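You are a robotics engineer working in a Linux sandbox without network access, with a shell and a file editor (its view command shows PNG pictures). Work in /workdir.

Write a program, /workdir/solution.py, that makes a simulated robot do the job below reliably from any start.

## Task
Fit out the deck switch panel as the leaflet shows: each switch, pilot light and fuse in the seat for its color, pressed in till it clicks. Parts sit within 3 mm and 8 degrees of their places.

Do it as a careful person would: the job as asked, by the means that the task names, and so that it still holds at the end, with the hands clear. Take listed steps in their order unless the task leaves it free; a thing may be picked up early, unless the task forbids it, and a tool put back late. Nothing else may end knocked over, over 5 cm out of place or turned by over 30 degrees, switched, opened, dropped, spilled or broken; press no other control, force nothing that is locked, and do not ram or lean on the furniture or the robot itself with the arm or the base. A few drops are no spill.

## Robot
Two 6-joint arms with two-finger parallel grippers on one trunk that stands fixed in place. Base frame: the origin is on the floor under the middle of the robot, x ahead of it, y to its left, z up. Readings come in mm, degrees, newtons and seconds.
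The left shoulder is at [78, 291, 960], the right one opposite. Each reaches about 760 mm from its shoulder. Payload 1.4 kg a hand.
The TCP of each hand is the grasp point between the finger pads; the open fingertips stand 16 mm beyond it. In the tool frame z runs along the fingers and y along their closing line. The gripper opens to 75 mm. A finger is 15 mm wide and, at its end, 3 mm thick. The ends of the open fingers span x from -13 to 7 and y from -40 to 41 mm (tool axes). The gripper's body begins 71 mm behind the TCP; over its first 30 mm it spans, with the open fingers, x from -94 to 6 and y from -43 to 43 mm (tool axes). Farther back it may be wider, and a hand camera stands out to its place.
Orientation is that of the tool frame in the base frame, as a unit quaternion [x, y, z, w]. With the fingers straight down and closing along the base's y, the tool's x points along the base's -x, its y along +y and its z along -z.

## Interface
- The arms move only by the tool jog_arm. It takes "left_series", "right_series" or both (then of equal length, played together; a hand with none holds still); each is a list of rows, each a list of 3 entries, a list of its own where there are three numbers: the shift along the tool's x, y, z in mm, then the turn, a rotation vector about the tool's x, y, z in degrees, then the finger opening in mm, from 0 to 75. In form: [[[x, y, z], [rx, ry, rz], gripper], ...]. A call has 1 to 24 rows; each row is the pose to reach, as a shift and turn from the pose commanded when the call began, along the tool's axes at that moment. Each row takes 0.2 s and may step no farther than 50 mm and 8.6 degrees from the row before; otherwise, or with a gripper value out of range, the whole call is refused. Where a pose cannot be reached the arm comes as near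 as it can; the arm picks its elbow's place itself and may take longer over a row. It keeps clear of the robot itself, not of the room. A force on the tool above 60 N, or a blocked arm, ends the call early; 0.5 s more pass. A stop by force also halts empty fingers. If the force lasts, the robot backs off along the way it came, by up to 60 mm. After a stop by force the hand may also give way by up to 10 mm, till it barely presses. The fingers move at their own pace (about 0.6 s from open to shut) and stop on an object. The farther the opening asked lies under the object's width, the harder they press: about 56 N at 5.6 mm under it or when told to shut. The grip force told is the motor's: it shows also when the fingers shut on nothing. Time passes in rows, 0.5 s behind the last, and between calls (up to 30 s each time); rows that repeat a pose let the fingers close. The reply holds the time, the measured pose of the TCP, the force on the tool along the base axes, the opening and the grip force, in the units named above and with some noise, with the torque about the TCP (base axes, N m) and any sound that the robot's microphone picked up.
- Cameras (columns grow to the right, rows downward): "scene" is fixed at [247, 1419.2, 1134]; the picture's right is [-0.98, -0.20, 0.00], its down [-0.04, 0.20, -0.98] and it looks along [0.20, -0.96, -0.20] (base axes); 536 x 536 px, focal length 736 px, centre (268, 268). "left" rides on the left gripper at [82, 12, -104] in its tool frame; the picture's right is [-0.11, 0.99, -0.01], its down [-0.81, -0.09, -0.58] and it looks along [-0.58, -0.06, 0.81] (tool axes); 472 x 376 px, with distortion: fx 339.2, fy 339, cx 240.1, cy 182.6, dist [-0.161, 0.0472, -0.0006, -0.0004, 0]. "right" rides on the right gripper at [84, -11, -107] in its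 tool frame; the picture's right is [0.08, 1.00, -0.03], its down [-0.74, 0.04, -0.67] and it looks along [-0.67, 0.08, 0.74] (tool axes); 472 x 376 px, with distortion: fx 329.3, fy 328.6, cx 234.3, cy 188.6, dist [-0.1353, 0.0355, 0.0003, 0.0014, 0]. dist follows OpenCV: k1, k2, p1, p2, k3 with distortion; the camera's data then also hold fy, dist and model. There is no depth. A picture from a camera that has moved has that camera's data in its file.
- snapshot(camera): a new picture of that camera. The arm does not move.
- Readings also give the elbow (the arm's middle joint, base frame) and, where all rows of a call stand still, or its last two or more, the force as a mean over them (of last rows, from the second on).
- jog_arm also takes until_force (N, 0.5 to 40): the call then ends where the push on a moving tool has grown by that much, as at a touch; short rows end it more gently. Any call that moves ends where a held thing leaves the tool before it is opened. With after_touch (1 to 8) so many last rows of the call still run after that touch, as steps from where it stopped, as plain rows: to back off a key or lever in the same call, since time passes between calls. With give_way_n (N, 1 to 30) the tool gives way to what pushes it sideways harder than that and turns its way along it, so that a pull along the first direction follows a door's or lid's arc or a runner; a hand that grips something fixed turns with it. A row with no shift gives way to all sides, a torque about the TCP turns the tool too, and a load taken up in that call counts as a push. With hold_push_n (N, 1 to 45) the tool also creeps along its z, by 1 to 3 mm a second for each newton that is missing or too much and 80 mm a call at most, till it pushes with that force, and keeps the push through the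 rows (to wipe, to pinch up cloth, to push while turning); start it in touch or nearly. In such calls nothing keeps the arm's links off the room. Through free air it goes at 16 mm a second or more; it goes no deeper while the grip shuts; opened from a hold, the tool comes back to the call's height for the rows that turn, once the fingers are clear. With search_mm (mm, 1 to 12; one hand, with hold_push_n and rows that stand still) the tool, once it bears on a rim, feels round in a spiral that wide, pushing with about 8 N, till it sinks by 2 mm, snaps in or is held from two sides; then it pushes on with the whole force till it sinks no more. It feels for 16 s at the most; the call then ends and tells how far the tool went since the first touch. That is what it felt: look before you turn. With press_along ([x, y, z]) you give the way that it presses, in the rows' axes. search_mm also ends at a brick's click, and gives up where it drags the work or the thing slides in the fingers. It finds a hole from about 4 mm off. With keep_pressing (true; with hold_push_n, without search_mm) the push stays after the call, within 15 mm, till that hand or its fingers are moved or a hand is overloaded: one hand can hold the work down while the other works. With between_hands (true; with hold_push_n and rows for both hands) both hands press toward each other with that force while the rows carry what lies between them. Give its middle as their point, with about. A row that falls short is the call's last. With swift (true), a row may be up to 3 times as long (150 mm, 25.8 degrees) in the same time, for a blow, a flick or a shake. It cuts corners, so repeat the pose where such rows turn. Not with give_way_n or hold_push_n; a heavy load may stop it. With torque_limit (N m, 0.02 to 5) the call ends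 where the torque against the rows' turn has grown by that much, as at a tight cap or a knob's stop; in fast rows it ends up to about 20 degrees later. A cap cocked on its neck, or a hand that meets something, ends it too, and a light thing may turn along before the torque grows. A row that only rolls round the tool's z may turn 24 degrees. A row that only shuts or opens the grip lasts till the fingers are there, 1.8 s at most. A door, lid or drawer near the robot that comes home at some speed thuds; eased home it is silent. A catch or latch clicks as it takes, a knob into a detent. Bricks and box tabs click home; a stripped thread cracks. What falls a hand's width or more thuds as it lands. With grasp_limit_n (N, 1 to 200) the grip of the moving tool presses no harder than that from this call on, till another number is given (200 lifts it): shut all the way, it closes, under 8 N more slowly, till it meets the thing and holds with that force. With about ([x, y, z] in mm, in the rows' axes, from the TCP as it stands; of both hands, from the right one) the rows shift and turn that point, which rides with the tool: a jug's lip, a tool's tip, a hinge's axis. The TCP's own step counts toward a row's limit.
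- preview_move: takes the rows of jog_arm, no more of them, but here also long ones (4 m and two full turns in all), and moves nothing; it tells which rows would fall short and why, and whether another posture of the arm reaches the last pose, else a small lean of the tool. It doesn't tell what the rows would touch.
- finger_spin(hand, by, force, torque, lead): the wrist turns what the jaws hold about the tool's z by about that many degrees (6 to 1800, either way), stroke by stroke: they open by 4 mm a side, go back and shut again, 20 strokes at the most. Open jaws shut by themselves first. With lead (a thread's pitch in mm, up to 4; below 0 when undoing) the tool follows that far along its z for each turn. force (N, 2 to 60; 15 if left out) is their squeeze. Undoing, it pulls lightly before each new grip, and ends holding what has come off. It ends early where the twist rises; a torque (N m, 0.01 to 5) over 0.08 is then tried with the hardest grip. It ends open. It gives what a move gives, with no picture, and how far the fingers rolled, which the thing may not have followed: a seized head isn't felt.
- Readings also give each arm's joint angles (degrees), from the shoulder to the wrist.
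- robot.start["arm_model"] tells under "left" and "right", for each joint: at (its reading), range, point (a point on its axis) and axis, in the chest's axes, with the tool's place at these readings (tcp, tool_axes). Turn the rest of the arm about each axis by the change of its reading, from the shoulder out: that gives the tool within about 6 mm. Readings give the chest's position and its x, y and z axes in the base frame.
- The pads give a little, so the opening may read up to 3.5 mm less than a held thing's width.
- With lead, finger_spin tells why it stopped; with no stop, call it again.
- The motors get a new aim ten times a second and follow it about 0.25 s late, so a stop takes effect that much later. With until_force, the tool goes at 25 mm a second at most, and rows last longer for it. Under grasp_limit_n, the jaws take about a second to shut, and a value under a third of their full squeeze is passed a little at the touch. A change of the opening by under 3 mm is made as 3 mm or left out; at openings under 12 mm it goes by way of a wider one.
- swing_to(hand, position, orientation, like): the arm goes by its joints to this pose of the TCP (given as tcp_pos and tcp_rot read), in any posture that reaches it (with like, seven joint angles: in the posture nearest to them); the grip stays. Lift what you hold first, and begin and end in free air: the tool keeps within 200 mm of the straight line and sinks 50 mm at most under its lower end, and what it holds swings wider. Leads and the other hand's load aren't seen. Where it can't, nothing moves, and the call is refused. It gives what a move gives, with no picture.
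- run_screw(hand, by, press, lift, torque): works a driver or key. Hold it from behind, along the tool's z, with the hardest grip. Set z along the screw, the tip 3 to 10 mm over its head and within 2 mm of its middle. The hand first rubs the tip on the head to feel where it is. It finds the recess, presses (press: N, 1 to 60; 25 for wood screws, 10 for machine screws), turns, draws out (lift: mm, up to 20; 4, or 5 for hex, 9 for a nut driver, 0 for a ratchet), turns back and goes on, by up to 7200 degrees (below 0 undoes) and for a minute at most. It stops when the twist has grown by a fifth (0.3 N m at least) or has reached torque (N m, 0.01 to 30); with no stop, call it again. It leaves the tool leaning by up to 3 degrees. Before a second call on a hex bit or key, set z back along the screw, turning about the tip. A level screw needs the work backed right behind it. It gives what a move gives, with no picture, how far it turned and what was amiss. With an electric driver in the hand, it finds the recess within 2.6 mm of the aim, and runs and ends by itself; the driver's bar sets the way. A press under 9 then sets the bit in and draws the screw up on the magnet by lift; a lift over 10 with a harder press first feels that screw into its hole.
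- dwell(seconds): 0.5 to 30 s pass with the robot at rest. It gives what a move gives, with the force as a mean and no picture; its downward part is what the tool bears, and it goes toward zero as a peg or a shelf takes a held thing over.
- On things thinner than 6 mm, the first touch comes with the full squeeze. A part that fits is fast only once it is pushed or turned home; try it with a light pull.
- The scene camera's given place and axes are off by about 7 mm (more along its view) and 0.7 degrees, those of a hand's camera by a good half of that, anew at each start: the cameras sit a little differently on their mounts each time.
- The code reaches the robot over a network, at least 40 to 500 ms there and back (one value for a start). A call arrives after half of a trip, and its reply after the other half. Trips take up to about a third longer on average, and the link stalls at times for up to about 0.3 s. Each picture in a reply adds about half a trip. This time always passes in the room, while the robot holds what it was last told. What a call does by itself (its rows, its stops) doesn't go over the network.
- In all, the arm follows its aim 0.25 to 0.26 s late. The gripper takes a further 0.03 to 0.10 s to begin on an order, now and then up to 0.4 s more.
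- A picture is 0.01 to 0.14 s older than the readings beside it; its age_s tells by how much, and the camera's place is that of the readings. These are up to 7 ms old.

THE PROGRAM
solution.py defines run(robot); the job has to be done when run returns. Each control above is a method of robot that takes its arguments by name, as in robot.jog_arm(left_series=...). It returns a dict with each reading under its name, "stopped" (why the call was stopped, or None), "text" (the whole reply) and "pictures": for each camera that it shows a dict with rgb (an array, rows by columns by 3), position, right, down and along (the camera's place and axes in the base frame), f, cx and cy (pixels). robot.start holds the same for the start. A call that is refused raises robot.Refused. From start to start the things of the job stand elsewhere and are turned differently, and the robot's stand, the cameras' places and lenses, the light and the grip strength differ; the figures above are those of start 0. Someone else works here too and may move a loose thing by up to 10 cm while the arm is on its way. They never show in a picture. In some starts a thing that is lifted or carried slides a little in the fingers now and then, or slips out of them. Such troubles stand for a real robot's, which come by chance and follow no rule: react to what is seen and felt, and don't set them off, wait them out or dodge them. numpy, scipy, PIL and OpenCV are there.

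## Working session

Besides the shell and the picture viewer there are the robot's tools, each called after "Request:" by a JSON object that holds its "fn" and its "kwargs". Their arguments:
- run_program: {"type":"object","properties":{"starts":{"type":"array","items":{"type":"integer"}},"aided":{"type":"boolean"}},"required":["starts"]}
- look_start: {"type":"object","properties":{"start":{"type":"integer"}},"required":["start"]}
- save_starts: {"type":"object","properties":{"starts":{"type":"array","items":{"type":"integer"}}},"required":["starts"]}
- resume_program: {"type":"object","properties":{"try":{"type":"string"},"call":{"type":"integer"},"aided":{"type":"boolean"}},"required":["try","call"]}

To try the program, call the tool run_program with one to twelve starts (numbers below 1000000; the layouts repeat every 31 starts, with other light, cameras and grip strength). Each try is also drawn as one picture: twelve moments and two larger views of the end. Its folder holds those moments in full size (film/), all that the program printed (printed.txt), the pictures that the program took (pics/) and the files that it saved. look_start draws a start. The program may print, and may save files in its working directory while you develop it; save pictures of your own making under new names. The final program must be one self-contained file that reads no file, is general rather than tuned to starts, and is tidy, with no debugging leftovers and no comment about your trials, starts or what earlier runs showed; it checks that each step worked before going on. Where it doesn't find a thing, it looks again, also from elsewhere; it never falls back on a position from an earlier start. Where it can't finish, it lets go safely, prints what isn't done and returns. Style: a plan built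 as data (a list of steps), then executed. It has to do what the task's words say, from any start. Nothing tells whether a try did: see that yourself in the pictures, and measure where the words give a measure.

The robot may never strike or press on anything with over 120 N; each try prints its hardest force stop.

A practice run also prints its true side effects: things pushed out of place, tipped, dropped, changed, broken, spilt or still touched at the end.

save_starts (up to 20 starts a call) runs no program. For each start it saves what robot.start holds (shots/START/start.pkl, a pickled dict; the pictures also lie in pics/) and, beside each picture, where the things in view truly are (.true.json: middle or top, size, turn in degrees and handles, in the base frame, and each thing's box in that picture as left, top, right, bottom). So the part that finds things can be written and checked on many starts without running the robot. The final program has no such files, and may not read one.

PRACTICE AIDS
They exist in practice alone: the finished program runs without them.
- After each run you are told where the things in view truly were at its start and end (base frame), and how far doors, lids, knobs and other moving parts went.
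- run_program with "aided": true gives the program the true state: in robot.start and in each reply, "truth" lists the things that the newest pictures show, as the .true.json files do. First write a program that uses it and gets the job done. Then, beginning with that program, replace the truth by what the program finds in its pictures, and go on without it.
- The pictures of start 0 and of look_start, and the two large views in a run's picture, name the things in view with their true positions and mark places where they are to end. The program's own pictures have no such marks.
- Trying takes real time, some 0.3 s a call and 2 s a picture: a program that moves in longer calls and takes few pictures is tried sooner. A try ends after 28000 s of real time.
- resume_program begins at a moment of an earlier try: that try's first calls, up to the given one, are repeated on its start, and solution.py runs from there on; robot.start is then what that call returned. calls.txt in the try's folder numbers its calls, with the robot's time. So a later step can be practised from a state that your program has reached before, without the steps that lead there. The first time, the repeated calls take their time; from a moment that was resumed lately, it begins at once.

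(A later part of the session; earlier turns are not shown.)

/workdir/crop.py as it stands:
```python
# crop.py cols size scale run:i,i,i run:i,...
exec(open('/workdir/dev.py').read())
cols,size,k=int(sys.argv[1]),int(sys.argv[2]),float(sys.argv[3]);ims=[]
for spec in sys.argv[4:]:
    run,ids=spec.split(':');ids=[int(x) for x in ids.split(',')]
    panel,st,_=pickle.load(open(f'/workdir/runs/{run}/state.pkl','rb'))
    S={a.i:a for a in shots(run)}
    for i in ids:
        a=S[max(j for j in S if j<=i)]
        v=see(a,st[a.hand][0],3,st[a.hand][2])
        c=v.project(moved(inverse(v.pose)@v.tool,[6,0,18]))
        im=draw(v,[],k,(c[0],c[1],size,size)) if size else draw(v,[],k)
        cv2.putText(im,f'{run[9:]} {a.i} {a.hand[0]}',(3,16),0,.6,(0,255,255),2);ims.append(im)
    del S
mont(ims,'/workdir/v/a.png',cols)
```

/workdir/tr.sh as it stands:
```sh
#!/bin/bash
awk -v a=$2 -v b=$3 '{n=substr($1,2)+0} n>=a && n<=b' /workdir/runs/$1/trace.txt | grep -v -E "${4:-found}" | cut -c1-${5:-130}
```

```bash
cd /workdir && for r in 5 8 12; do grep -v -e found -e '  panel' runs/029_start$r/trace.txt | grep -B3 'not where' | grep -v -e '--' -e SETBACK -e push -e stroke -e down| cut -c1-110; done; python crop.py 4 0 0.95 029_start5:920,1123,1352,1566,1598 029_start8:388,400,784,809,1879 029_start12:201,242
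```

```text
#915 black switch in seat 1 [504.  168.8 782.7] [('left', 18, 18, 0)]
#918    part 0.56 0.83 0.1 0.3 -0.1 | 0.0 0.2 0.1
#920    part 0.52 0.78 0.1 -0.4 0.5 | 0.0 0.2 0.0
#1120 black switch in seat 2 [504.  168.8 782.7] [('left', 18, 18, 1)]
#1123    part 0.52 0.73 -0.2 -0.7 -0.1 | -0.1 0.2 0.3
#1143 black switch in seat 2 [504.  168.8 782.7] [('left', 18, 18, 1)]
#1146    part 0.49 0.73 -0.2 -0.2 -0.1 | -0.0 0.2 0.4
#1349 white switch in seat 3 [504.2  79.2 782.7] [('left', 18, 18, 2)]
#1352    part 0.37 0.22 0.4 -0.2 -0.2 | -0.2 0.2 -0.0
#1556 red switch in seat 4 [504.3  34.4 782.7] [('left', 20, 18, 3)]
#1559    part 0.37 0.17 0.4 -0.1 -0.3 | -0.1 0.2 -0.2
#1563 white switch in seat 5 [504.2  79.2 782.7] [('left', 22, 18, 4)]
#1566    part 0.40 0.21 0.3 -0.2 -0.1 | -0.1 0.2 0.0
#1586 white switch in seat 5 [504.2  79.2 782.7] [('left', 22, 18, 4)]
#1589    part 0.40 0.21 0.5 -0.2 -0.4 | -0.0 0.1 -0.0
#1593 red switch in seat 6 [504.3  34.4 782.7] [('right', 28, 18, 5)]
#1598    part 0.41 0.15 0.3 -1.1 -0.1 | -0.5 0.3 -0.3
#1620 red switch in seat 6 [504.3  34.4 782.7] [('right', 28, 18, 5)]
#1625    part 0.41 0.15 0.6 -1.2 -0.1 | -0.3 0.3 -0.4
#382 red fuse in seat 2 [594.  184.5 779.5] [('left', 22, 28, 1)]
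#386    part 0.69 0.77 0.3 0.4 -0.2 | -0.1 -0.2 -0.3
#388    part 0.44 0.77 -0.5 -0.2 -0.3 | -0.4 -0.0 0.0
#396    part 0.71 0.79 -0.4 0.3 -2.2 | -0.0 -0.0 -0.4
#398    part 0.88 0.86 0.8 0.4 -0.1 | -0.0 -0.0 0.6
#400    part 0.45 0.44 -0.4 0.5 0.8 | -0.0 -0.0 -0.1
#423    part 0.83 0.80 -1.4 -0.7 -2.1 | -0.0 -0.0 1.3
#425    part 0.92 0.86 0.2 0.3 0.7 | -0.0 -0.0 -0.6
#427    part 0.41 0.47 0.4 -0.3 -0.1 | -0.0 0.0 -0.3
#779 yellow fuse in seat 6 [606.6   1.6 779.5] [('right', 40, 28, 5)]
#782    part 0.63 0.06 -0.3 -1.0 -0.6 | -0.1 0.1 0.2
#784    part 0.41 0.00 0.2 0.1 0.7 | -0.0 -0.0 -0.1
#1438 black switch in seat 2 [510.3 178.7 774.7] [('left', 18, 19, 1)]
#1441    part 0.56 0.72 0.7 -0.2 -0.4 | -0.3 0.3 0.5
#1443    part 0.43 0.73 -0.1 -0.3 0.8 | -0.1 0.2 -0.3
#1757 red switch in seat 4 [516.6  87.3 774.7] [('left', 20, 19, 3)]
#1760    part 0.31 0.15 0.8 0.1 0.0 | -0.3 0.2 -0.7
#1876 red switch in seat 6 [516.6  87.3 774.7] [('left', 24, 19, 5)]
#1879    part 0.37 0.15 0.9 -0.0 -0.1 | -0.1 0.2 -0.0
#1899 red switch in seat 6 [516.6  87.3 774.7] [('left', 24, 19, 5)]
#1902    part 0.35 0.14 0.9 -0.3 -0.1 | -0.2 0.3 0.2
#195    part 0.74 0.91 -0.3 -0.0 -0.8 | -0.0 0.0 -0.5
#197    part 0.59 0.26 0.2 0.8 0.2 | -0.0 -0.0 -0.1
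#201    part 0.50 0.21 0.1 -0.2 1.1 | 0.0 -0.0 0.1
#226    part 0.82 0.90 0.6 -0.1 -0.8 | -0.0 0.0 -0.0
#228    part 0.62 0.29 0.1 -0.4 -0.3 | 0.0 0.0 -0.0
#231    part 0.51 0.20 0.2 0.4 0.4 | -0.0 -0.0 0.0
#238    part 0.96 0.83 -1.7 -0.7 -0.2 | -0.0 -0.0 -0.0
#240    part 0.79 0.88 0.5 0.4 -0.1 | -0.0 0.0 0.2
#242    part 0.47 0.23 0.2 0.4 -0.3 | -0.1 0.0 0.0
#267    part 0.65 0.86 0.5 -0.5 -0.1 | -0.0 0.0 -0.1
#269    part 0.60 0.29 0.3 0.5 -1.0 | 0.0 0.0 0.2
#271    part 0.54 0.22 0.1 0.3 0.1 | -0.0 0.0 -0.0
```

View /workdir/v/a.png

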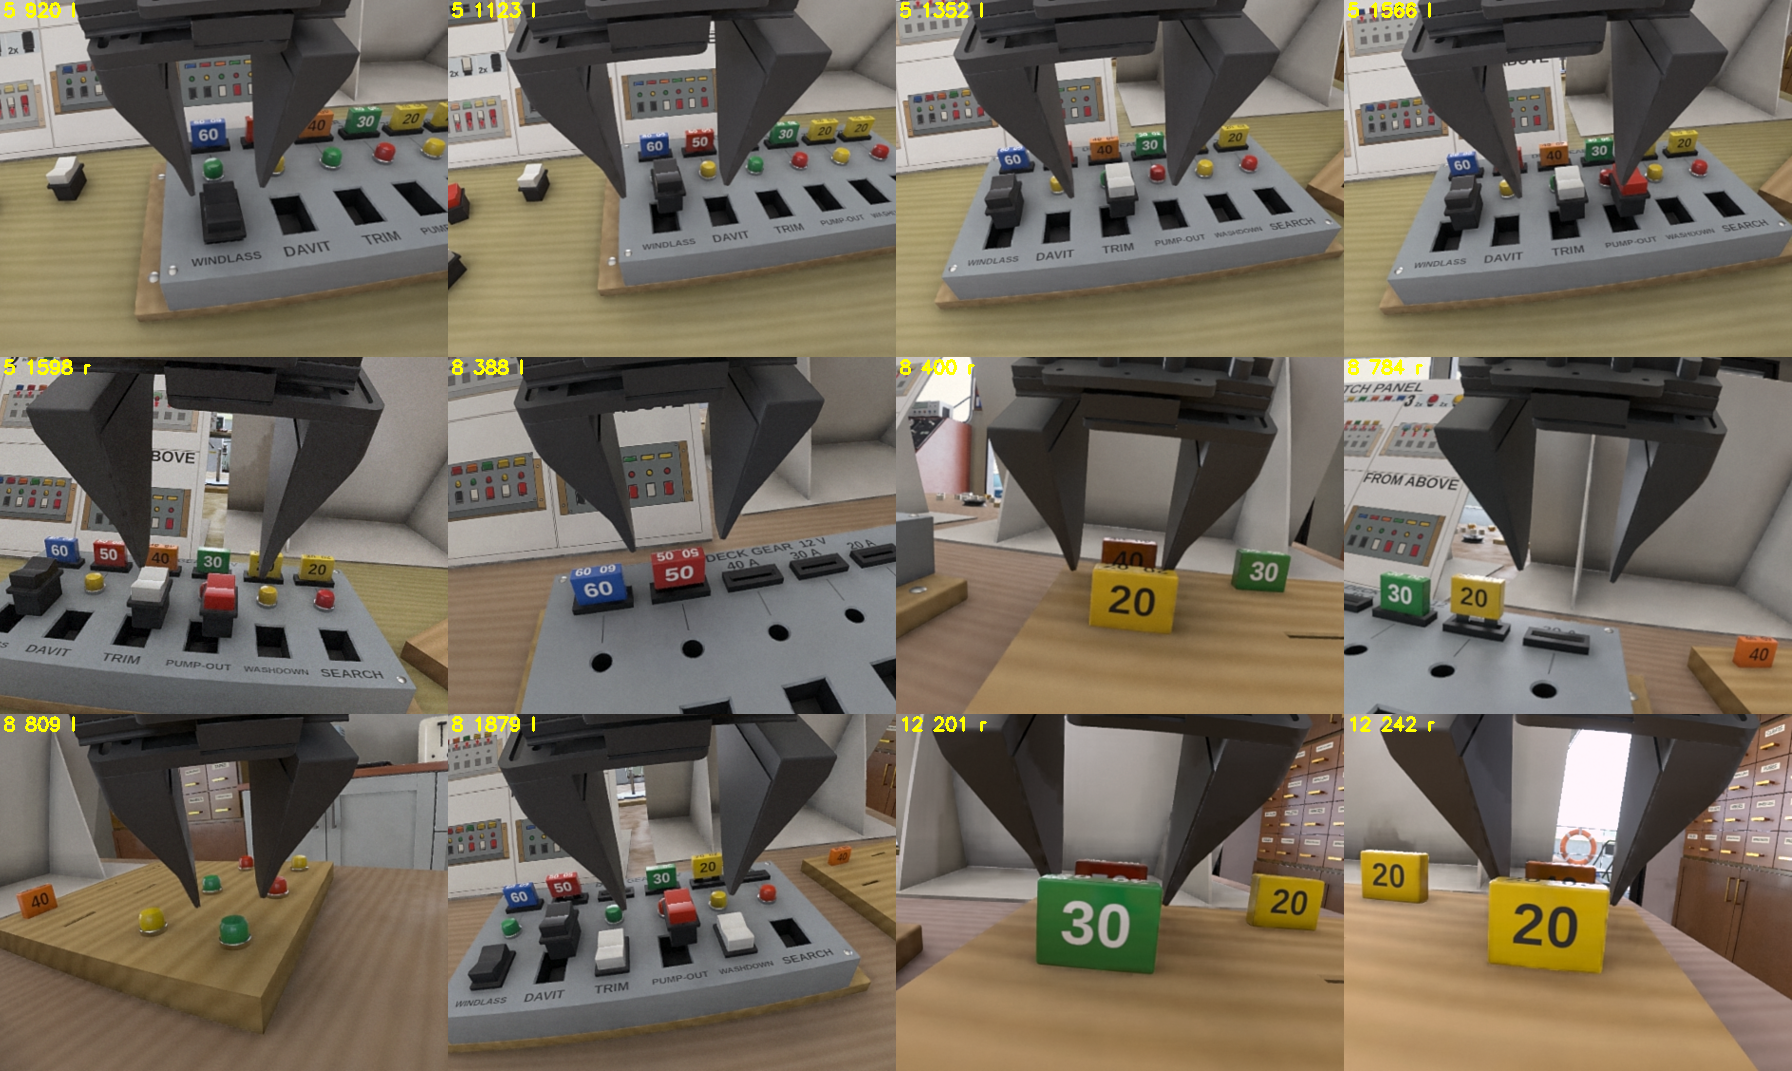

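```bash
cd /workdir && ./tr.sh 029_start5 845 914 'found|panel|  part'; for r in 5 8 12 20; do echo "start $r"; awk '/ in seat / && !/SETBACK/{k=$3; l=$0; sub(/.*\[\(/,"",l); gsub(/[^a-z0-9,]/,"",l)} /stroke/{f=$3} /stroke.*True/{printf "%s(%s):%s ",substr(k,1,1),l,f} /!! jog_arm stopped/{printf "%s(%s):>%s ",substr(k,1,1),l,f}' runs/029_start$r/trace.txt; echo; done; grep -c hover runs/029_start*/trace.txt;  grep 'hover [^0]' runs/029_start{12,20}/trace.txt | cut -c10-80
```

```text
#845 black switch in seat 1 [348.3 149.7 757.9] [('left', 18, 18, 0)]
#864   at part 9 0.6 -1.7 0.1 | 0.0 1.1 0.1
#867    held 1.00 w 22.4 -0.2 0.1 0.4 | -0.2 1.5 -0.1
#871    held 0.93 w 22.4 -0.3 0.1 0.4 | -0.3 1.4 -0.1
#873    held 0.90 w 22.4 -0.3 0.1 0.4 | -0.5 1.3 -0.1
#883   hover 0 9 0.1 -2.5 19.0 | -0.1 1.5 -0.1
#884    down 2.8 -2.8 16.9 | -0.6 -0.5 0.0 [ 1.  -0.3  3.9]
#885    push 6 1.9 -3.0 15.0 | -0.4 0.4 0.2 [-2.4  0.4  6.2] False
#888    held 0.91 w 22.4 -0.4 0.2 0.5 | -0.5 1.1 -0.0
#898   hover -2 9 -1.2 -0.1 20.4 | 0.4 1.1 0.1
#899    down 0.4 -2.1 15.9 | -0.4 -0.3 0.0 [ 0.5 -0.1  1.8]
#900    push 6 -1.8 -0.4 6.6 | 0.7 0.8 -0.2 [1.8 0.7 3.9] False
#901    lowered -0.8 -1.1 7.6 | 0.4 0.2 -0.2 [1.2 0.2 5.6]
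#902    push 3 -1.5 -0.6 6.3 | 0.5 0.2 -0.2 [-1.9  2.4  5.7] False
#903    stroke 11 -1.6 -0.9 5.5 | 0.6 0.5 -0.2 [-4.5  1.   7.3] False
#904    stroke 16 -1.3 -1.2 6.0 | 0.6 0.5 -0.3 [1.2 0.8 9. ] False
#905    stroke 22 -1.4 -1.6 5.6 | 0.4 0.4 -0.3 [-0.4 -0.2 10.4] False
#906    stroke 28 -1.4 -1.3 5.6 | 0.6 0.4 -0.3 [-1.5  0.3  9.1] False
#907    stroke 33 -1.2 -1.3 5.3 | 0.5 0.2 -0.3 [-0.3  0.3  9.3] False
#908    stroke 37 -1.2 -1.1 5.1 | 0.6 0.0 -0.2 [-1.3  1.1  9.5] False
#909    stroke 41 -1.1 -1.0 5.0 | 0.6 0.0 -0.2 [-1.2  1.1  9.4] False
#910    stroke 45 -1.2 -1.1 4.6 | 0.6 0.2 -0.3 [-0.5 -0.5  7.3] False
#911    stroke 49 -0.9 -0.7 4.1 | 0.6 0.6 -0.3 [-0.2  0.3  8.6] False
#912    push 0 -0.5 -0.9 4.8 | 0.6 0.5 -0.3 [-1.5  0.7  3.7] False
start 5
f(left,36,27,0):11 f(left,36,27,1):11 f(right,52,27,2):11 f(right,44,27,3):11 f(right,36,27,4):11 f(right,32,27,5):11 l(left,40,14,0):>33 l(left,20,14,0):37 l(left,40,14,1):>37 l(right,36,14,2):>41 l(left,20,14,2):33 l(right,32,14,3):37 l(right,26,14,4):37 l(right,22,14,5):33 
start 8
f(left,34,28,0):>28 f(left,40,28,1):>28 f(left,40,28,3):28 f(right,44,28,4):>33 f(left,34,28,4):>41 f(right,38,28,5):>37 l(left,38,15,0):28 l(left,44,15,1):33 l(right,44,15,2):22 l(right,38,15,3):33 l(right,32,15,4):33 l(right,28,15,5):33 s(left,18,19,0):37 s(left,18,19,2):37 s(left,20,19,4):41 
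start 12
f(left,34,31,0):28 f(left,34,31,3):>16 f(right,46,31,4):28 f(right,40,31,5):22 l(left,36,16,0):16 l(left,28,16,1):22 l(right,46,16,2):16 l(right,38,16,3):22 l(right,34,16,4):11 l(right,28,16,5):11 s(left,18,21,0):33 s(left,18,21,1):41 s(left,18,21,2):37 s(left,18,21,3):37 s(left,20,33,4):37 s(left,26,21,5):37 
start 20
f(left,42,28,0):22 f(left,42,28,1):16 f(left,42,28,2):22 f(left,50,28,3):22 f(right,44,28,4):28 f(right,38,28,5):22 l(left,22,15,0):11 l(left,34,15,1):11 l(left,28,15,3):11 l(right,32,15,4):11 s(left,18,19,0):37 s(left,18,19,1):37 s(left,22,19,2):37 s(left,18,19,3):37 s(left,22,29,4):41 s(left,24,19,5):37 
runs/029_start12/trace.txt:20
runs/029_start20/trace.txt:27
runs/029_start5/trace.txt:50
runs/029_start8/trace.txt:65
start12/trace.txt:#479   hover -2 9 -0.3 1.4 20.4 | -0.6 0.9 0.2
start12/trace.txt:#655   hover -2 9 1.5 1.7 24.1 | 0.8 -0.7 -0.0
start20/trace.txt:#189   hover -2 5 -1.6 -0.0 15.4 | 0.1 -0.4 0.3
start20/trace.txt:#334   hover -2 0 -1.9 0.1 15.4 | 0.0 0.1 0.1
start20/trace.txt:#616   hover -2 5 -2.3 -1.2 16.8 | 0.7 -0.4 0.3
start20/trace.txt:#624   hover 2 3 1.9 0.7 16.9 | 0.4 -0.5 -0.1
start20/trace.txt:#643   hover -4 4 -3.3 -2.1 17.2 | 0.4 -0.5 -0.1
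```

```bash
cd /workdir && wc -l src/*.py && cat src/a_base.py && cat build.py && cat exp/devtail.py
```

```text
  152 src/a_base.py
  233 src/b_vision.py
   57 src/c_shapes.py
  155 src/d_calib.py
  183 src/e_arm.py
  180 src/f_parts.py
  134 src/h_bench.py
  302 src/i_cell.py
   90 src/z_main.py
 1486 total
import itertools
from dataclasses import dataclass, replace
from functools import cached_property

import cv2
import numpy as np
from scipy.spatial import ConvexHull
from scipy.spatial.transform import Rotation

# ---------------------------------------------------------------------------
# Rigid motions, as 4 x 4 matrices in mm
# ---------------------------------------------------------------------------

DEG = np.pi / 180
UP = np.array([0.0, 0.0, 1.0])


def shift(x=0.0, y=0.0, z=0.0):
    pose = np.eye(4)
    pose[:3, 3] = x, y, z
    return pose


def turn(axis, angle):
    """A turn about the x (0), y (1) or z (2) axis."""
    i, j = (axis + 1) % 3, (axis + 2) % 3
    pose = np.eye(4)
    pose[i, i] = pose[j, j] = np.cos(angle)
    pose[j, i] = np.sin(angle)
    pose[i, j] = -pose[j, i]
    return pose


def motion(vector):
    """The pose for six numbers: a shift and a rotation vector."""
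    pose = shift(*vector[:3])
    pose[:3, :3] = cv2.Rodrigues(np.array(vector[3:6], float))[0]
    return pose


def motion_vector(pose):
    return np.r_[pose[:3, 3], Rotation.from_matrix(pose[:3, :3]).as_rotvec()]


def gap(start, end, point=(0.0, 0.0, 0.0)):
    """The shift of a point that rides with a pose, and the turn, from `start` to `end`, in the room's axes."""
    return np.r_[moved(end, point) - moved(start, point), motion_vector(end @ inverse(start))[3:]]


def travel(start, end):
    """The length of the way between two poses in mm, with a turn counted as an arc."""
    way = gap(start, end)
    return max(np.linalg.norm(way[:3]), 300 * np.linalg.norm(way[3:]))


def between(start, end, share):
    """The pose that lies `share` of the way along the straight line from `start` to `end`."""
    return start @ motion(share * motion_vector(inverse(start) @ end))


def sized(scale):
    return np.diag([scale, scale, scale, 1.0])


def inverse(pose):
    return np.linalg.inv(pose)


def moved(pose, points):
    return np.asarray(points, float) @ pose[:3, :3].T + pose[:3, 3]


def upright(x, y, z, yaw):
    return shift(x, y, z) @ turn(2, yaw)


def yaw_of(pose):
    """The heading of a pose, taken from its y axis."""
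    return np.arctan2(-pose[0, 1], pose[1, 1])


def unit(vectors):
    return vectors / np.maximum(np.linalg.norm(vectors, axis=-1, keepdims=True), 1e-9)


# ---------------------------------------------------------------------------
# The arms' kinematics
# ---------------------------------------------------------------------------

SIDE = {"left": 1, "right": -1}
JOINT_RANGE = DEG * np.array([[-148, 173], [-88, 118], [2, 175], [-88, 88], [2, 178], [-118, 118]])
UPPER_ARM, FOREARM, WRIST = 264.0, (-60.0, 0.0, 245.0), 74.0
HAND = (44.0, 0.0, 166.4)
LINK_WEIGHTS = ((1, 12.2, (0, 0, 132)), (2, 8.4, (-54, 0, 121)), (3, 4.5, (0, 0, 60)), (4, 9.5, (0, 0, 66)))
USUAL_POSTURE = DEG * np.array([0, 40, 90, 45, 90, 0])


def arm_foot(hand):
    return np.array([60.0, 300.0 * SIDE[hand], 960.0])


def joint_frames(hand, q):
    """The frames of the six joints and of the TCP."""
    sense = -SIDE[hand]
    links = [shift(*arm_foot(hand)) @ turn(2, sense * q[0]),
             shift(20) @ turn(1, q[1]),
             shift(z=UPPER_ARM) @ turn(1, q[2]),
             shift(*FOREARM) @ turn(1, q[3]),
             shift(z=WRIST) @ turn(0, sense * (q[4] - np.pi / 2)),
             turn(2, sense * q[5]),
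             shift(*HAND)]
    return list(itertools.accumulate(links, np.matmul))


def tool_pose(hand, q):
    return joint_frames(hand, q)[-1]


def jacobian(hand, q):
    """The TCP's shift (mm) and turn in the base frame for a radian of each joint."""
    frames = joint_frames(hand, q)
    sense = -SIDE[hand]
    axes = np.array([sign * frame[:3, axis] for frame, axis, sign
                     in zip(frames, (2, 1, 1, 1, 0, 2), (sense, 1, 1, 1, sense, sense))])
    levers = frames[-1][:3, 3] - np.array([frame[:3, 3] for frame in frames[:6]])
    return np.vstack([np.cross(axes, levers).T, axes.T])


def joint_angles(hand, pose):
    """The elbow-up joint angles for a pose, and how many mm the arm could still stretch."""
    sense = -SIDE[hand]
    wrist = moved(pose, -np.array(HAND)) - arm_foot(hand)
    heading = np.arctan2(wrist[1], wrist[0])
    axes = turn(2, -heading) @ pose
    pitch = np.arctan2(axes[0, 2], axes[2, 2]) % (2 * np.pi)
    out = np.hypot(wrist[0], wrist[1]) - 20 - WRIST * np.sin(pitch)
    high = wrist[2] - WRIST * np.cos(pitch)
    span, forearm = np.hypot(out, high), np.linalg.norm(FOREARM)
    bend = np.arccos(np.clip((span**2 - UPPER_ARM**2 - forearm**2) / (2 * UPPER_ARM * forearm), -1, 1))
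    shoulder = np.arctan2(out, high) - np.arctan2(forearm * np.sin(bend), UPPER_ARM + forearm * np.cos(bend))
    elbow = bend + np.arctan2(-FOREARM[0], FOREARM[2])
    q = np.array([sense * heading, shoulder, elbow, pitch - shoulder - elbow,
                  np.pi / 2 - sense * np.arcsin(np.clip(axes[1, 2], -1, 1)),
                  sense * np.arctan2(axes[1, 0], axes[1, 1])])
    return q, UPPER_ARM + forearm - span


def pointing(yaw, lean):
    """Fingers down, leaning by `lean` toward the heading `yaw` and closing level, across it."""
    return turn(2, yaw) @ turn(1, np.pi - lean)


import glob,sys
exp=sys.argv[1] if len(sys.argv)>1 else None
final=exp=='final'
files=sorted(glob.glob('/workdir/src/[a-z]_*.py'))
if exp and not final: files.append(exp)
if not final: files.append('/workdir/exp/devtail.py')
text=''.join(open(f).read() for f in files)
if final: text=''.join(l for l in text.splitlines(True) if '# DEV' not in l)
open('/workdir/solution.py','w').write(text.rstrip('\n')+'\n')
compile(text,'solution.py','exec')
print(len(text.splitlines()),'lines')


import pickle,time,traceback
np.set_printoptions(precision=1,suppress=True,linewidth=200,legacy='1.25')
LOG=[];TR=open('trace.txt','w')
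def trace(*a): print('#%d'%(len(LOG)-1),*a,file=TR,flush=True)
def short(g): return ' '.join('%.1f'%x for x in g[:3])+' | '+' '.join('%.1f'%x for x in g[3:]/DEG)
def save_state(panel,arms): pickle.dump((panel,{a.hand:(a.model.values,a.aim,a.cast) for a in arms},None),open('state.pkl','wb'))
class Logged:
    def __init__(s,robot):
        s.r=robot;s.start=robot.start;s.Refused=robot.Refused;LOG.append(('start',{},robot.start))
    def __getattr__(s,name):
        def f(**k):
            try: r=getattr(s.r,name)(**k)
            except s.Refused as e: trace('!! REFUSED',name,e);raise
            LOG.append((name,k,r))
            ex=[l for l in r['text'].split('\n') if not l.startswith(('t:','left_','right_','chest','stops so far','stopped in','heard: snap')) and 'allow a turn' not in l] if name!='snapshot' else []
            if ex or r.get('stopped'): trace('!!',name,r.get('stopped'),ex)
            return r
        return f
_run=run
def run(robot):
    t=time.time()
    try: _run(Logged(robot))
    except Exception as e: trace('!! CRASH',traceback.format_exc());print('CRASH',repr(e))
    finally:
        pickle.dump(LOG,open('log.pkl','wb'));print('real %.0f s cpu %.0f'%(time.time()-t,time.process_time()))
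def checkpoint(job):
    b=job.bench
    pickle.dump((np.r_[b.frame[:3,3],yaw_of(b.frame),b.scale],{a.hand:(a.model.values,a.aim,a.cast,a.camera,a.play,a.grip) for a in job.arms.values()},
                 [dict(vars(p),kind=p.kind.name) for p in b.parts]),open('ck%d.pkl'%(len(LOG)-1),'wb'))
def resumed(robot,path):
    panel,st,parts=pickle.load(open('/workdir/runs/'+path,'rb'))
    robot.start=dict(robot.dwell(seconds=0.5),pictures={h:robot.snapshot(camera=h)['pictures'][h] for h in SIDE});LOG[0]=('start',{},robot.start)
    job=Job.__new__(Job);job.robot=robot;job.arms={h:Arm(robot,h) for h in SIDE};job.bench=Bench(panel);job.surveys=0
    for h,a in job.arms.items():
        a.model=HandModel(h,st[h][0]);a.cast=st[h][2]
        if len(st[h])>3: a.aim=st[h][1];a.camera,a.play,a.grip=st[h][3:]
        else: a.swing(a.q+[0,-.03,0,0,0,0])
    K={k.name:k for k in LEAFLET}
    job.bench.parts=[Part(**dict(p,kind=K[p['kind']])) for p in parts or []]
    return job
```

```bash
cd /workdir && cat src/b_vision.py src/c_shapes.py
```

```text
# ---------------------------------------------------------------------------
# Pictures, and fitting the edges of a known shape to them
# ---------------------------------------------------------------------------

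# hue, how far it may stray, and the least saturation
PAINTS = {"red": (1, 20, 0.5), "orange": (25, 15, 0.6), "yellow": (47, 17, 0.6),
          "green": (132, 50, 0.22), "blue": (235, 48, 0.16)}


def hue_gap(first, second):
    return np.abs((first - second + 180) % 360 - 180)


def hue_of(rgb):
    return cv2.cvtColor(np.float32([[rgb]]), cv2.COLOR_RGB2HSV)[0, 0, 0]


class View:
    """One picture with its lens. Points are given in the camera's own frame."""

    def __init__(self, picture, cast=1.0):
        self.rgb = np.float32(picture["rgb"] / cast)
        self.light = 255 * (self.rgb / 255) ** 2.2
        self.gray = self.light.mean(axis=2)
        self.soft = cv2.GaussianBlur(np.log(self.rgb.mean(axis=2) + 20), (0, 0), 1.0)
        self.lens = np.r_[picture["f"], picture.get("fy", picture["f"]), picture["cx"], picture["cy"],
                          picture.get("dist", np.zeros(5))]
        self.pose = shift(*picture["position"])
        axes = np.array([picture["right"], picture["down"], picture["along"]]).T
        self.pose[:3, :3] = Rotation.from_matrix(axes).as_matrix()
        self.hand_solids = []
        self.masks = {}

    def project(self, points, lens=None):
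        lens = self.lens if lens is None else lens
        depth = np.maximum(points[..., 2], 1e-3)
        x, y = np.clip(points[..., 0] / depth, -9, 9), np.clip(points[..., 1] / depth, -9, 9)
        r2 = np.minimum(x * x + y * y, 2.0)
        k1, k2, p1, p2, k3 = lens[4:]
        bulge = 1 + r2 * (k1 + r2 * (k2 + r2 * k3))
        u = x * bulge + 2 * p1 * x * y + p2 * (r2 + 2 * x * x)
        v = y * bulge + 2 * p2 * x * y + p1 * (r2 + 2 * y * y)
        return np.stack([u, v], -1) * lens[:2] + lens[2:4]

    def rays(self, pixels):
        bent = (np.array(pixels, float).reshape(-1, 1, 2) - self.lens[2:4]) / self.lens[:2]
        flat = cv2.undistortPoints(bent, np.eye(3), self.lens[4:])
        return np.c_[flat.reshape(-1, 2), np.ones(len(flat))]

    def shows(self, points, solids=(), border=4):
        """Which points are in the picture, and hidden neither by the hand nor by `solids`."""
        pixels = self.project(points)
        size = np.array(self.gray.shape[::-1])
        seen = (points[..., 2] > 10) & ((pixels > border) & (pixels < size - 1 - border)).all(axis=-1)
        for solid, pose, margin in [*self.hand_solids, *solids]:
            seen[seen] = ~solid.hides(pose, points[seen], margin)
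        return seen

    def cover(self, solid, pose, corner, size):
        """The pixels that a body covers, in a window of the picture."""
        points = moved(pose, solid.corners)
        image = np.zeros(size[::-1], np.uint8)
        hull = cv2.convexHull(np.int32(16 * (self.project(points) - corner)))
        return cv2.fillConvexPoly(image, hull, 1, shift=4)

    @cached_property
    def clear(self):
        """The pixels that the hand leaves free."""
        rows, columns = self.gray.shape
        grid = np.stack(np.meshgrid(np.arange(1.5, columns, 4), np.arange(1.5, rows, 4)), axis=-1)
        free = self.shows(400 * self.rays(grid), border=0).reshape(grid.shape[:2])
        return np.float32(cv2.resize(np.float32(free), (columns, rows)) > 0.5)

    @cached_property
    def hsv(self):
        return cv2.split(cv2.cvtColor(cv2.GaussianBlur(self.rgb, (0, 0), 0.8), cv2.COLOR_RGB2HSV))

    def mask(self, colour):
        if colour not in self.masks:
            hue, saturation, value = self.hsv
            if colour == "black":
                mask = (value < 0.62 * np.percentile(value[self.clear > 0], 70)) & (saturation * value < 30)
            else:
                middle, stray, least = PAINTS[colour]
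                mask = (hue_gap(hue, middle) < stray) & (saturation * np.minimum(value / 45, 1) > least)
            brush = cv2.getStructuringElement(cv2.MORPH_ELLIPSE, (5, 5) if colour == "black" else (15, 15))
            self.masks[colour] = self.clear * cv2.morphologyEx(np.uint8(mask), cv2.MORPH_CLOSE, brush)
        return self.masks[colour]


def sample(image, pixels):
    pixels = np.asarray(pixels, np.float32)
    return cv2.remap(image, pixels[..., 0], pixels[..., 1], cv2.INTER_CUBIC,
                     borderMode=cv2.BORDER_REPLICATE)


def edge_points(start, end, outward, spacing, trim=0.0):
    """Points along a straight edge: rows of place, direction and outward direction."""
    start, end = np.asarray(start, float), np.asarray(end, float)
    length = np.linalg.norm(end - start)
    count = max(1, int(round((length - 2 * trim) / spacing)))
    along = (trim + (np.arange(count) + 0.5) / count * (length - 2 * trim)) / length
    return np.c_[start + along[:, None] * (end - start),
                 np.tile(np.r_[(end - start) / length, outward], (count, 1))]


class Solid:
    """A convex body, given by its corners."""

    def __init__(self, corners):
        self.corners = np.array(corners, float)
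        self.hull = ConvexHull(self.corners)
        self.planes = np.unique(self.hull.equations.round(6), axis=0)
        self.middle = self.corners.mean(axis=0)
        self.edges = []
        for face, neighbours in enumerate(self.hull.neighbors):
            for corner, other in enumerate(neighbours):
                first, second = self.hull.equations[[face, other]]
                if other > face and first[:3] @ second[:3] < 0.999:
                    ends = self.corners[np.delete(self.hull.simplices[face], corner)]
                    self.edges.append((ends, first, second))

    def hides(self, pose, points, margin=0.0):
        """Which points lie behind this body, seen from the origin of their frame."""
        back = inverse(pose)
        near = self.planes @ back[:, 3] - margin
        far = moved(back, points) @ self.planes[:, :3].T + self.planes[:, 3] - margin
        cut = near / np.where(np.abs(near - far) < 1e-9, 1e-9, near - far)
        enter = np.where(far < near, cut, 0.0).max(axis=1)
        leave = np.where(far >= near, cut, 1.0).min(axis=1)
        return enter < np.minimum(leave, 1.0)

    def outline(self, eye, spacing=1.5, creases=False):
        """Points on the silhouette as seen from `eye`, and on the sharp edges within it."""
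        eye = np.r_[eye, 1.0]
        rows = [np.zeros((0, 9))]
        for ends, first, second in self.edges:
            facing = int(first @ eye > 0) + int(second @ eye > 0)
            if facing == 1 or (creases and facing == 2 and first[:3] @ second[:3] < 0.5):
                rows.append(edge_points(*ends, unit(ends.mean(axis=0) - self.middle), spacing))
        return np.vstack(rows)


def block(length, width, low, high):
    return Solid(list(itertools.product((-length / 2, length / 2), (-width / 2, width / 2), (low, high))))


def lathed(*rings):
    """A round body through rings of (diameter, height)."""
    angles = np.arange(28) * 2 * np.pi / 28
    return Solid([(d / 2 * np.cos(a), d / 2 * np.sin(a), z) for d, z in rings for a in angles])


def find_edges(image, pixels, normals, reach):
    """The offset along each normal to the best edge, and its strength.

    In a one-channel image the edge must get brighter along the normal."""
    steps = np.arange(-reach - 1.5, reach + 1.6, 0.5)
    sideways = normals[:, None, ::-1] * [1, -1]
    line = pixels[:, None] + steps[:, None] * normals[:, None]
    profile = sum(sample(image, line + side * sideways) for side in (-1, 0, 1)) / 3
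    slope = (profile[:, 4:] + profile[:, 3:-1] - profile[:, 1:-3] - profile[:, :-4]) / 3
    if slope.ndim == 3:
        slope = np.linalg.norm(slope / np.sqrt(profile.mean(axis=1, keepdims=True).clip(0) + 2), axis=2)
    before, here, after = slope[:, :-2], slope[:, 1:-1], slope[:, 2:]
    offsets = steps[3:-3]
    peaks = np.where((here >= before) & (here > after), np.maximum(here, 0), 0)
    best = np.argmax(peaks * (1 - 0.5 * (offsets / reach) ** 2), axis=1)
    pick = np.arange(len(best)), best
    curve = np.minimum(before[pick] - 2 * here[pick] + after[pick], -1e-6)
    return offsets[best] + 0.25 * np.clip((before[pick] - after[pick]) / curve, -1, 1), peaks[pick]


@dataclass
class Fit:
    values: np.ndarray
    pose: np.ndarray
    seen: int = 0
    points: np.ndarray = None
    pixels: np.ndarray = None
    normals: np.ndarray = None
    doubt: np.ndarray = None

    @property
    def matched(self):
        return 0 if self.points is None else len(self.points)

    @property
    def share(self):
        return self.matched / max(self.seen, 1)


def fit_edges(view, place, spread, stages, solids=(), start=None):
    """Fit a shape's pose in the camera frame, `place(values)`, to the picture.

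    `spread` tells how far each value is expected to be from zero. A stage is
    (outline, image, reach in pixels, least strength of an edge)."""
    spread = np.asarray(spread, float)
    values = np.zeros(len(spread)) if start is None else np.array(start, float)
    prior = np.diag(spread**-2.0)
    fit = Fit(values, place(values))
    for outline, image, reach, least in stages:
        pose = place(values)
        rows = outline(inverse(pose)[:3, 3])
        rows = rows[view.shows(moved(pose, rows[:, :3]), solids)]
        if len(rows) < 8:
            return Fit(values, pose)
        points = rows[:, :3]
        pixels = view.project(moved(pose, points))
        normals = unit(view.project(moved(pose, points + 0.1 * rows[:, 3:6])) - pixels)[:, ::-1] * [1, -1]
        outward = view.project(moved(pose, points + 0.1 * rows[:, 6:9])) - pixels
        normals *= np.where((normals * outward).sum(axis=1) < 0, -1, 1)[:, None]
        offsets, strength = find_edges(image, pixels, normals, reach)
        found = pixels + offsets[:, None] * normals

        def misses(trial):
            return ((found - view.project(moved(place(trial), points))) * normals).sum(axis=1)

        miss = misses(values)
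        slopes = np.stack([(miss - misses(values + step)) / step.sum()
                           for step in np.diag(spread * 1e-3)], axis=1)
        for width in (reach, reach / 2, reach / 3, reach / 4):
            weights = np.clip(strength / least - 1, 0, 1) / (1 + (miss / width) ** 2) ** 2
            information = slopes.T @ (slopes * weights[:, None])
            values = values + np.linalg.solve(information + prior, slopes.T @ (weights * miss) - prior @ values)
            miss = misses(values)
        good = (strength > least) & (np.abs(miss) < 1.0)
        fit = Fit(values, place(values), len(rows), points[good], found[good], normals[good],
                  inverse(information + prior))
        fit.debug = rows, found, good, miss  # DEV
    return fit


# ---------------------------------------------------------------------------
# Shapes. Panel and parts are given at scale 1; their common scale is measured.
# ---------------------------------------------------------------------------

FINGER_TIP = Solid([(5, 0, 16), (5, 1.3, 16), (-6, 0, 16), (-6, 1.3, 16),
                    (5.5, 0, -8), (5.5, 7, -8), (-25, 0, -8), (-25, 7, -8)])
FINGER_ROOT = Solid([(5.5, 0, -8), (5.5, 7, -8), (-25, 0, -8), (-25, 7, -8),
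                     (6, 0, -58), (6, 26, -58), (-88, 0, -58), (-88, 26, -58), (-80, 0, -44)])
PALM = Solid(list(itertools.product((-96, 8), (-64, 64), (-56, -95))))
CAMERA = block(30, 30, -28, 2)
MIRROR = np.diag([1.0, -1.0, 1.0, 1.0])

PITCH = 47.0
COLUMNS = PITCH * (2.5 - np.arange(6))
ROW = {"fuse": 39.87, "light": 0.0, "switch": -46.13}
PANEL_FRONT, PANEL_BACK, PANEL_HALF, PANEL_HEIGHT = -85.0, 73.0, 154.0, 45.0
SWITCH_HOLE, LIGHT_HOLE, CHAMFER = (33.2, 21.3), 10.8, 0.9
HOLDER = block(14.2, 36.1, 0.0, 4.9)


def hand_solids(tool, opening, margin):
    """The gripper's bodies, for a tool pose in a camera's frame."""
    fingers = [tool @ shift(y=opening / 2), tool @ MIRROR @ shift(y=opening / 2)]
    return ([(FINGER_TIP, finger, margin) for finger in fingers]
            + [(FINGER_ROOT, finger, margin + 0.5) for finger in fingers] + [(PALM, tool, margin)])


def rim(rows, eye):
    """Where the dark of a chamfered hole ends: at the chamfer's foot, or at its lip if that hides it."""
    foot, lip = rows[:, :3] - CHAMFER * UP, rows[:, :3] + CHAMFER * rows[:, 6:9]
    hidden = ((eye - lip) * (UP - rows[:, 6:9])).sum(axis=1) < 0
    return np.c_[np.where(hidden[:, None], lip, foot), rows[:, 3:]]


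def seat_outline(kind, eye):
    """The edge of an empty seat's dark patch."""
    if kind == "fuse":
        return HOLDER.outline(eye, 3.0)
    if kind == "light":
        angles = np.arange(16) * np.pi / 8
        out = np.c_[np.cos(angles), np.sin(angles), 0 * angles]
        return rim(np.c_[out * LIGHT_HOLE / 2, np.cross(UP, out), out], eye)
    half = np.r_[SWITCH_HOLE, 0] / 2
    sides = [(np.array(out), np.cross(UP, out)) for out in ((1, 0, 0), (-1, 0, 0), (0, 1, 0), (0, -1, 0))]
    return rim(np.vstack([edge_points((out - along) * half, (out + along) * half, out, 3.0, 1.0)
                          for out, along in sides]), eye)


def panel_outline(eye, filled=()):
    rows = [np.zeros((0, 9))]
    for kind, column in itertools.product(ROW, range(6)):
        if (kind, column) not in filled:
            middle = np.array([ROW[kind], COLUMNS[column], 0.0])
            rows.append(seat_outline(kind, eye - middle) + np.r_[middle, np.zeros(6)])
    return np.vstack(rows)
```

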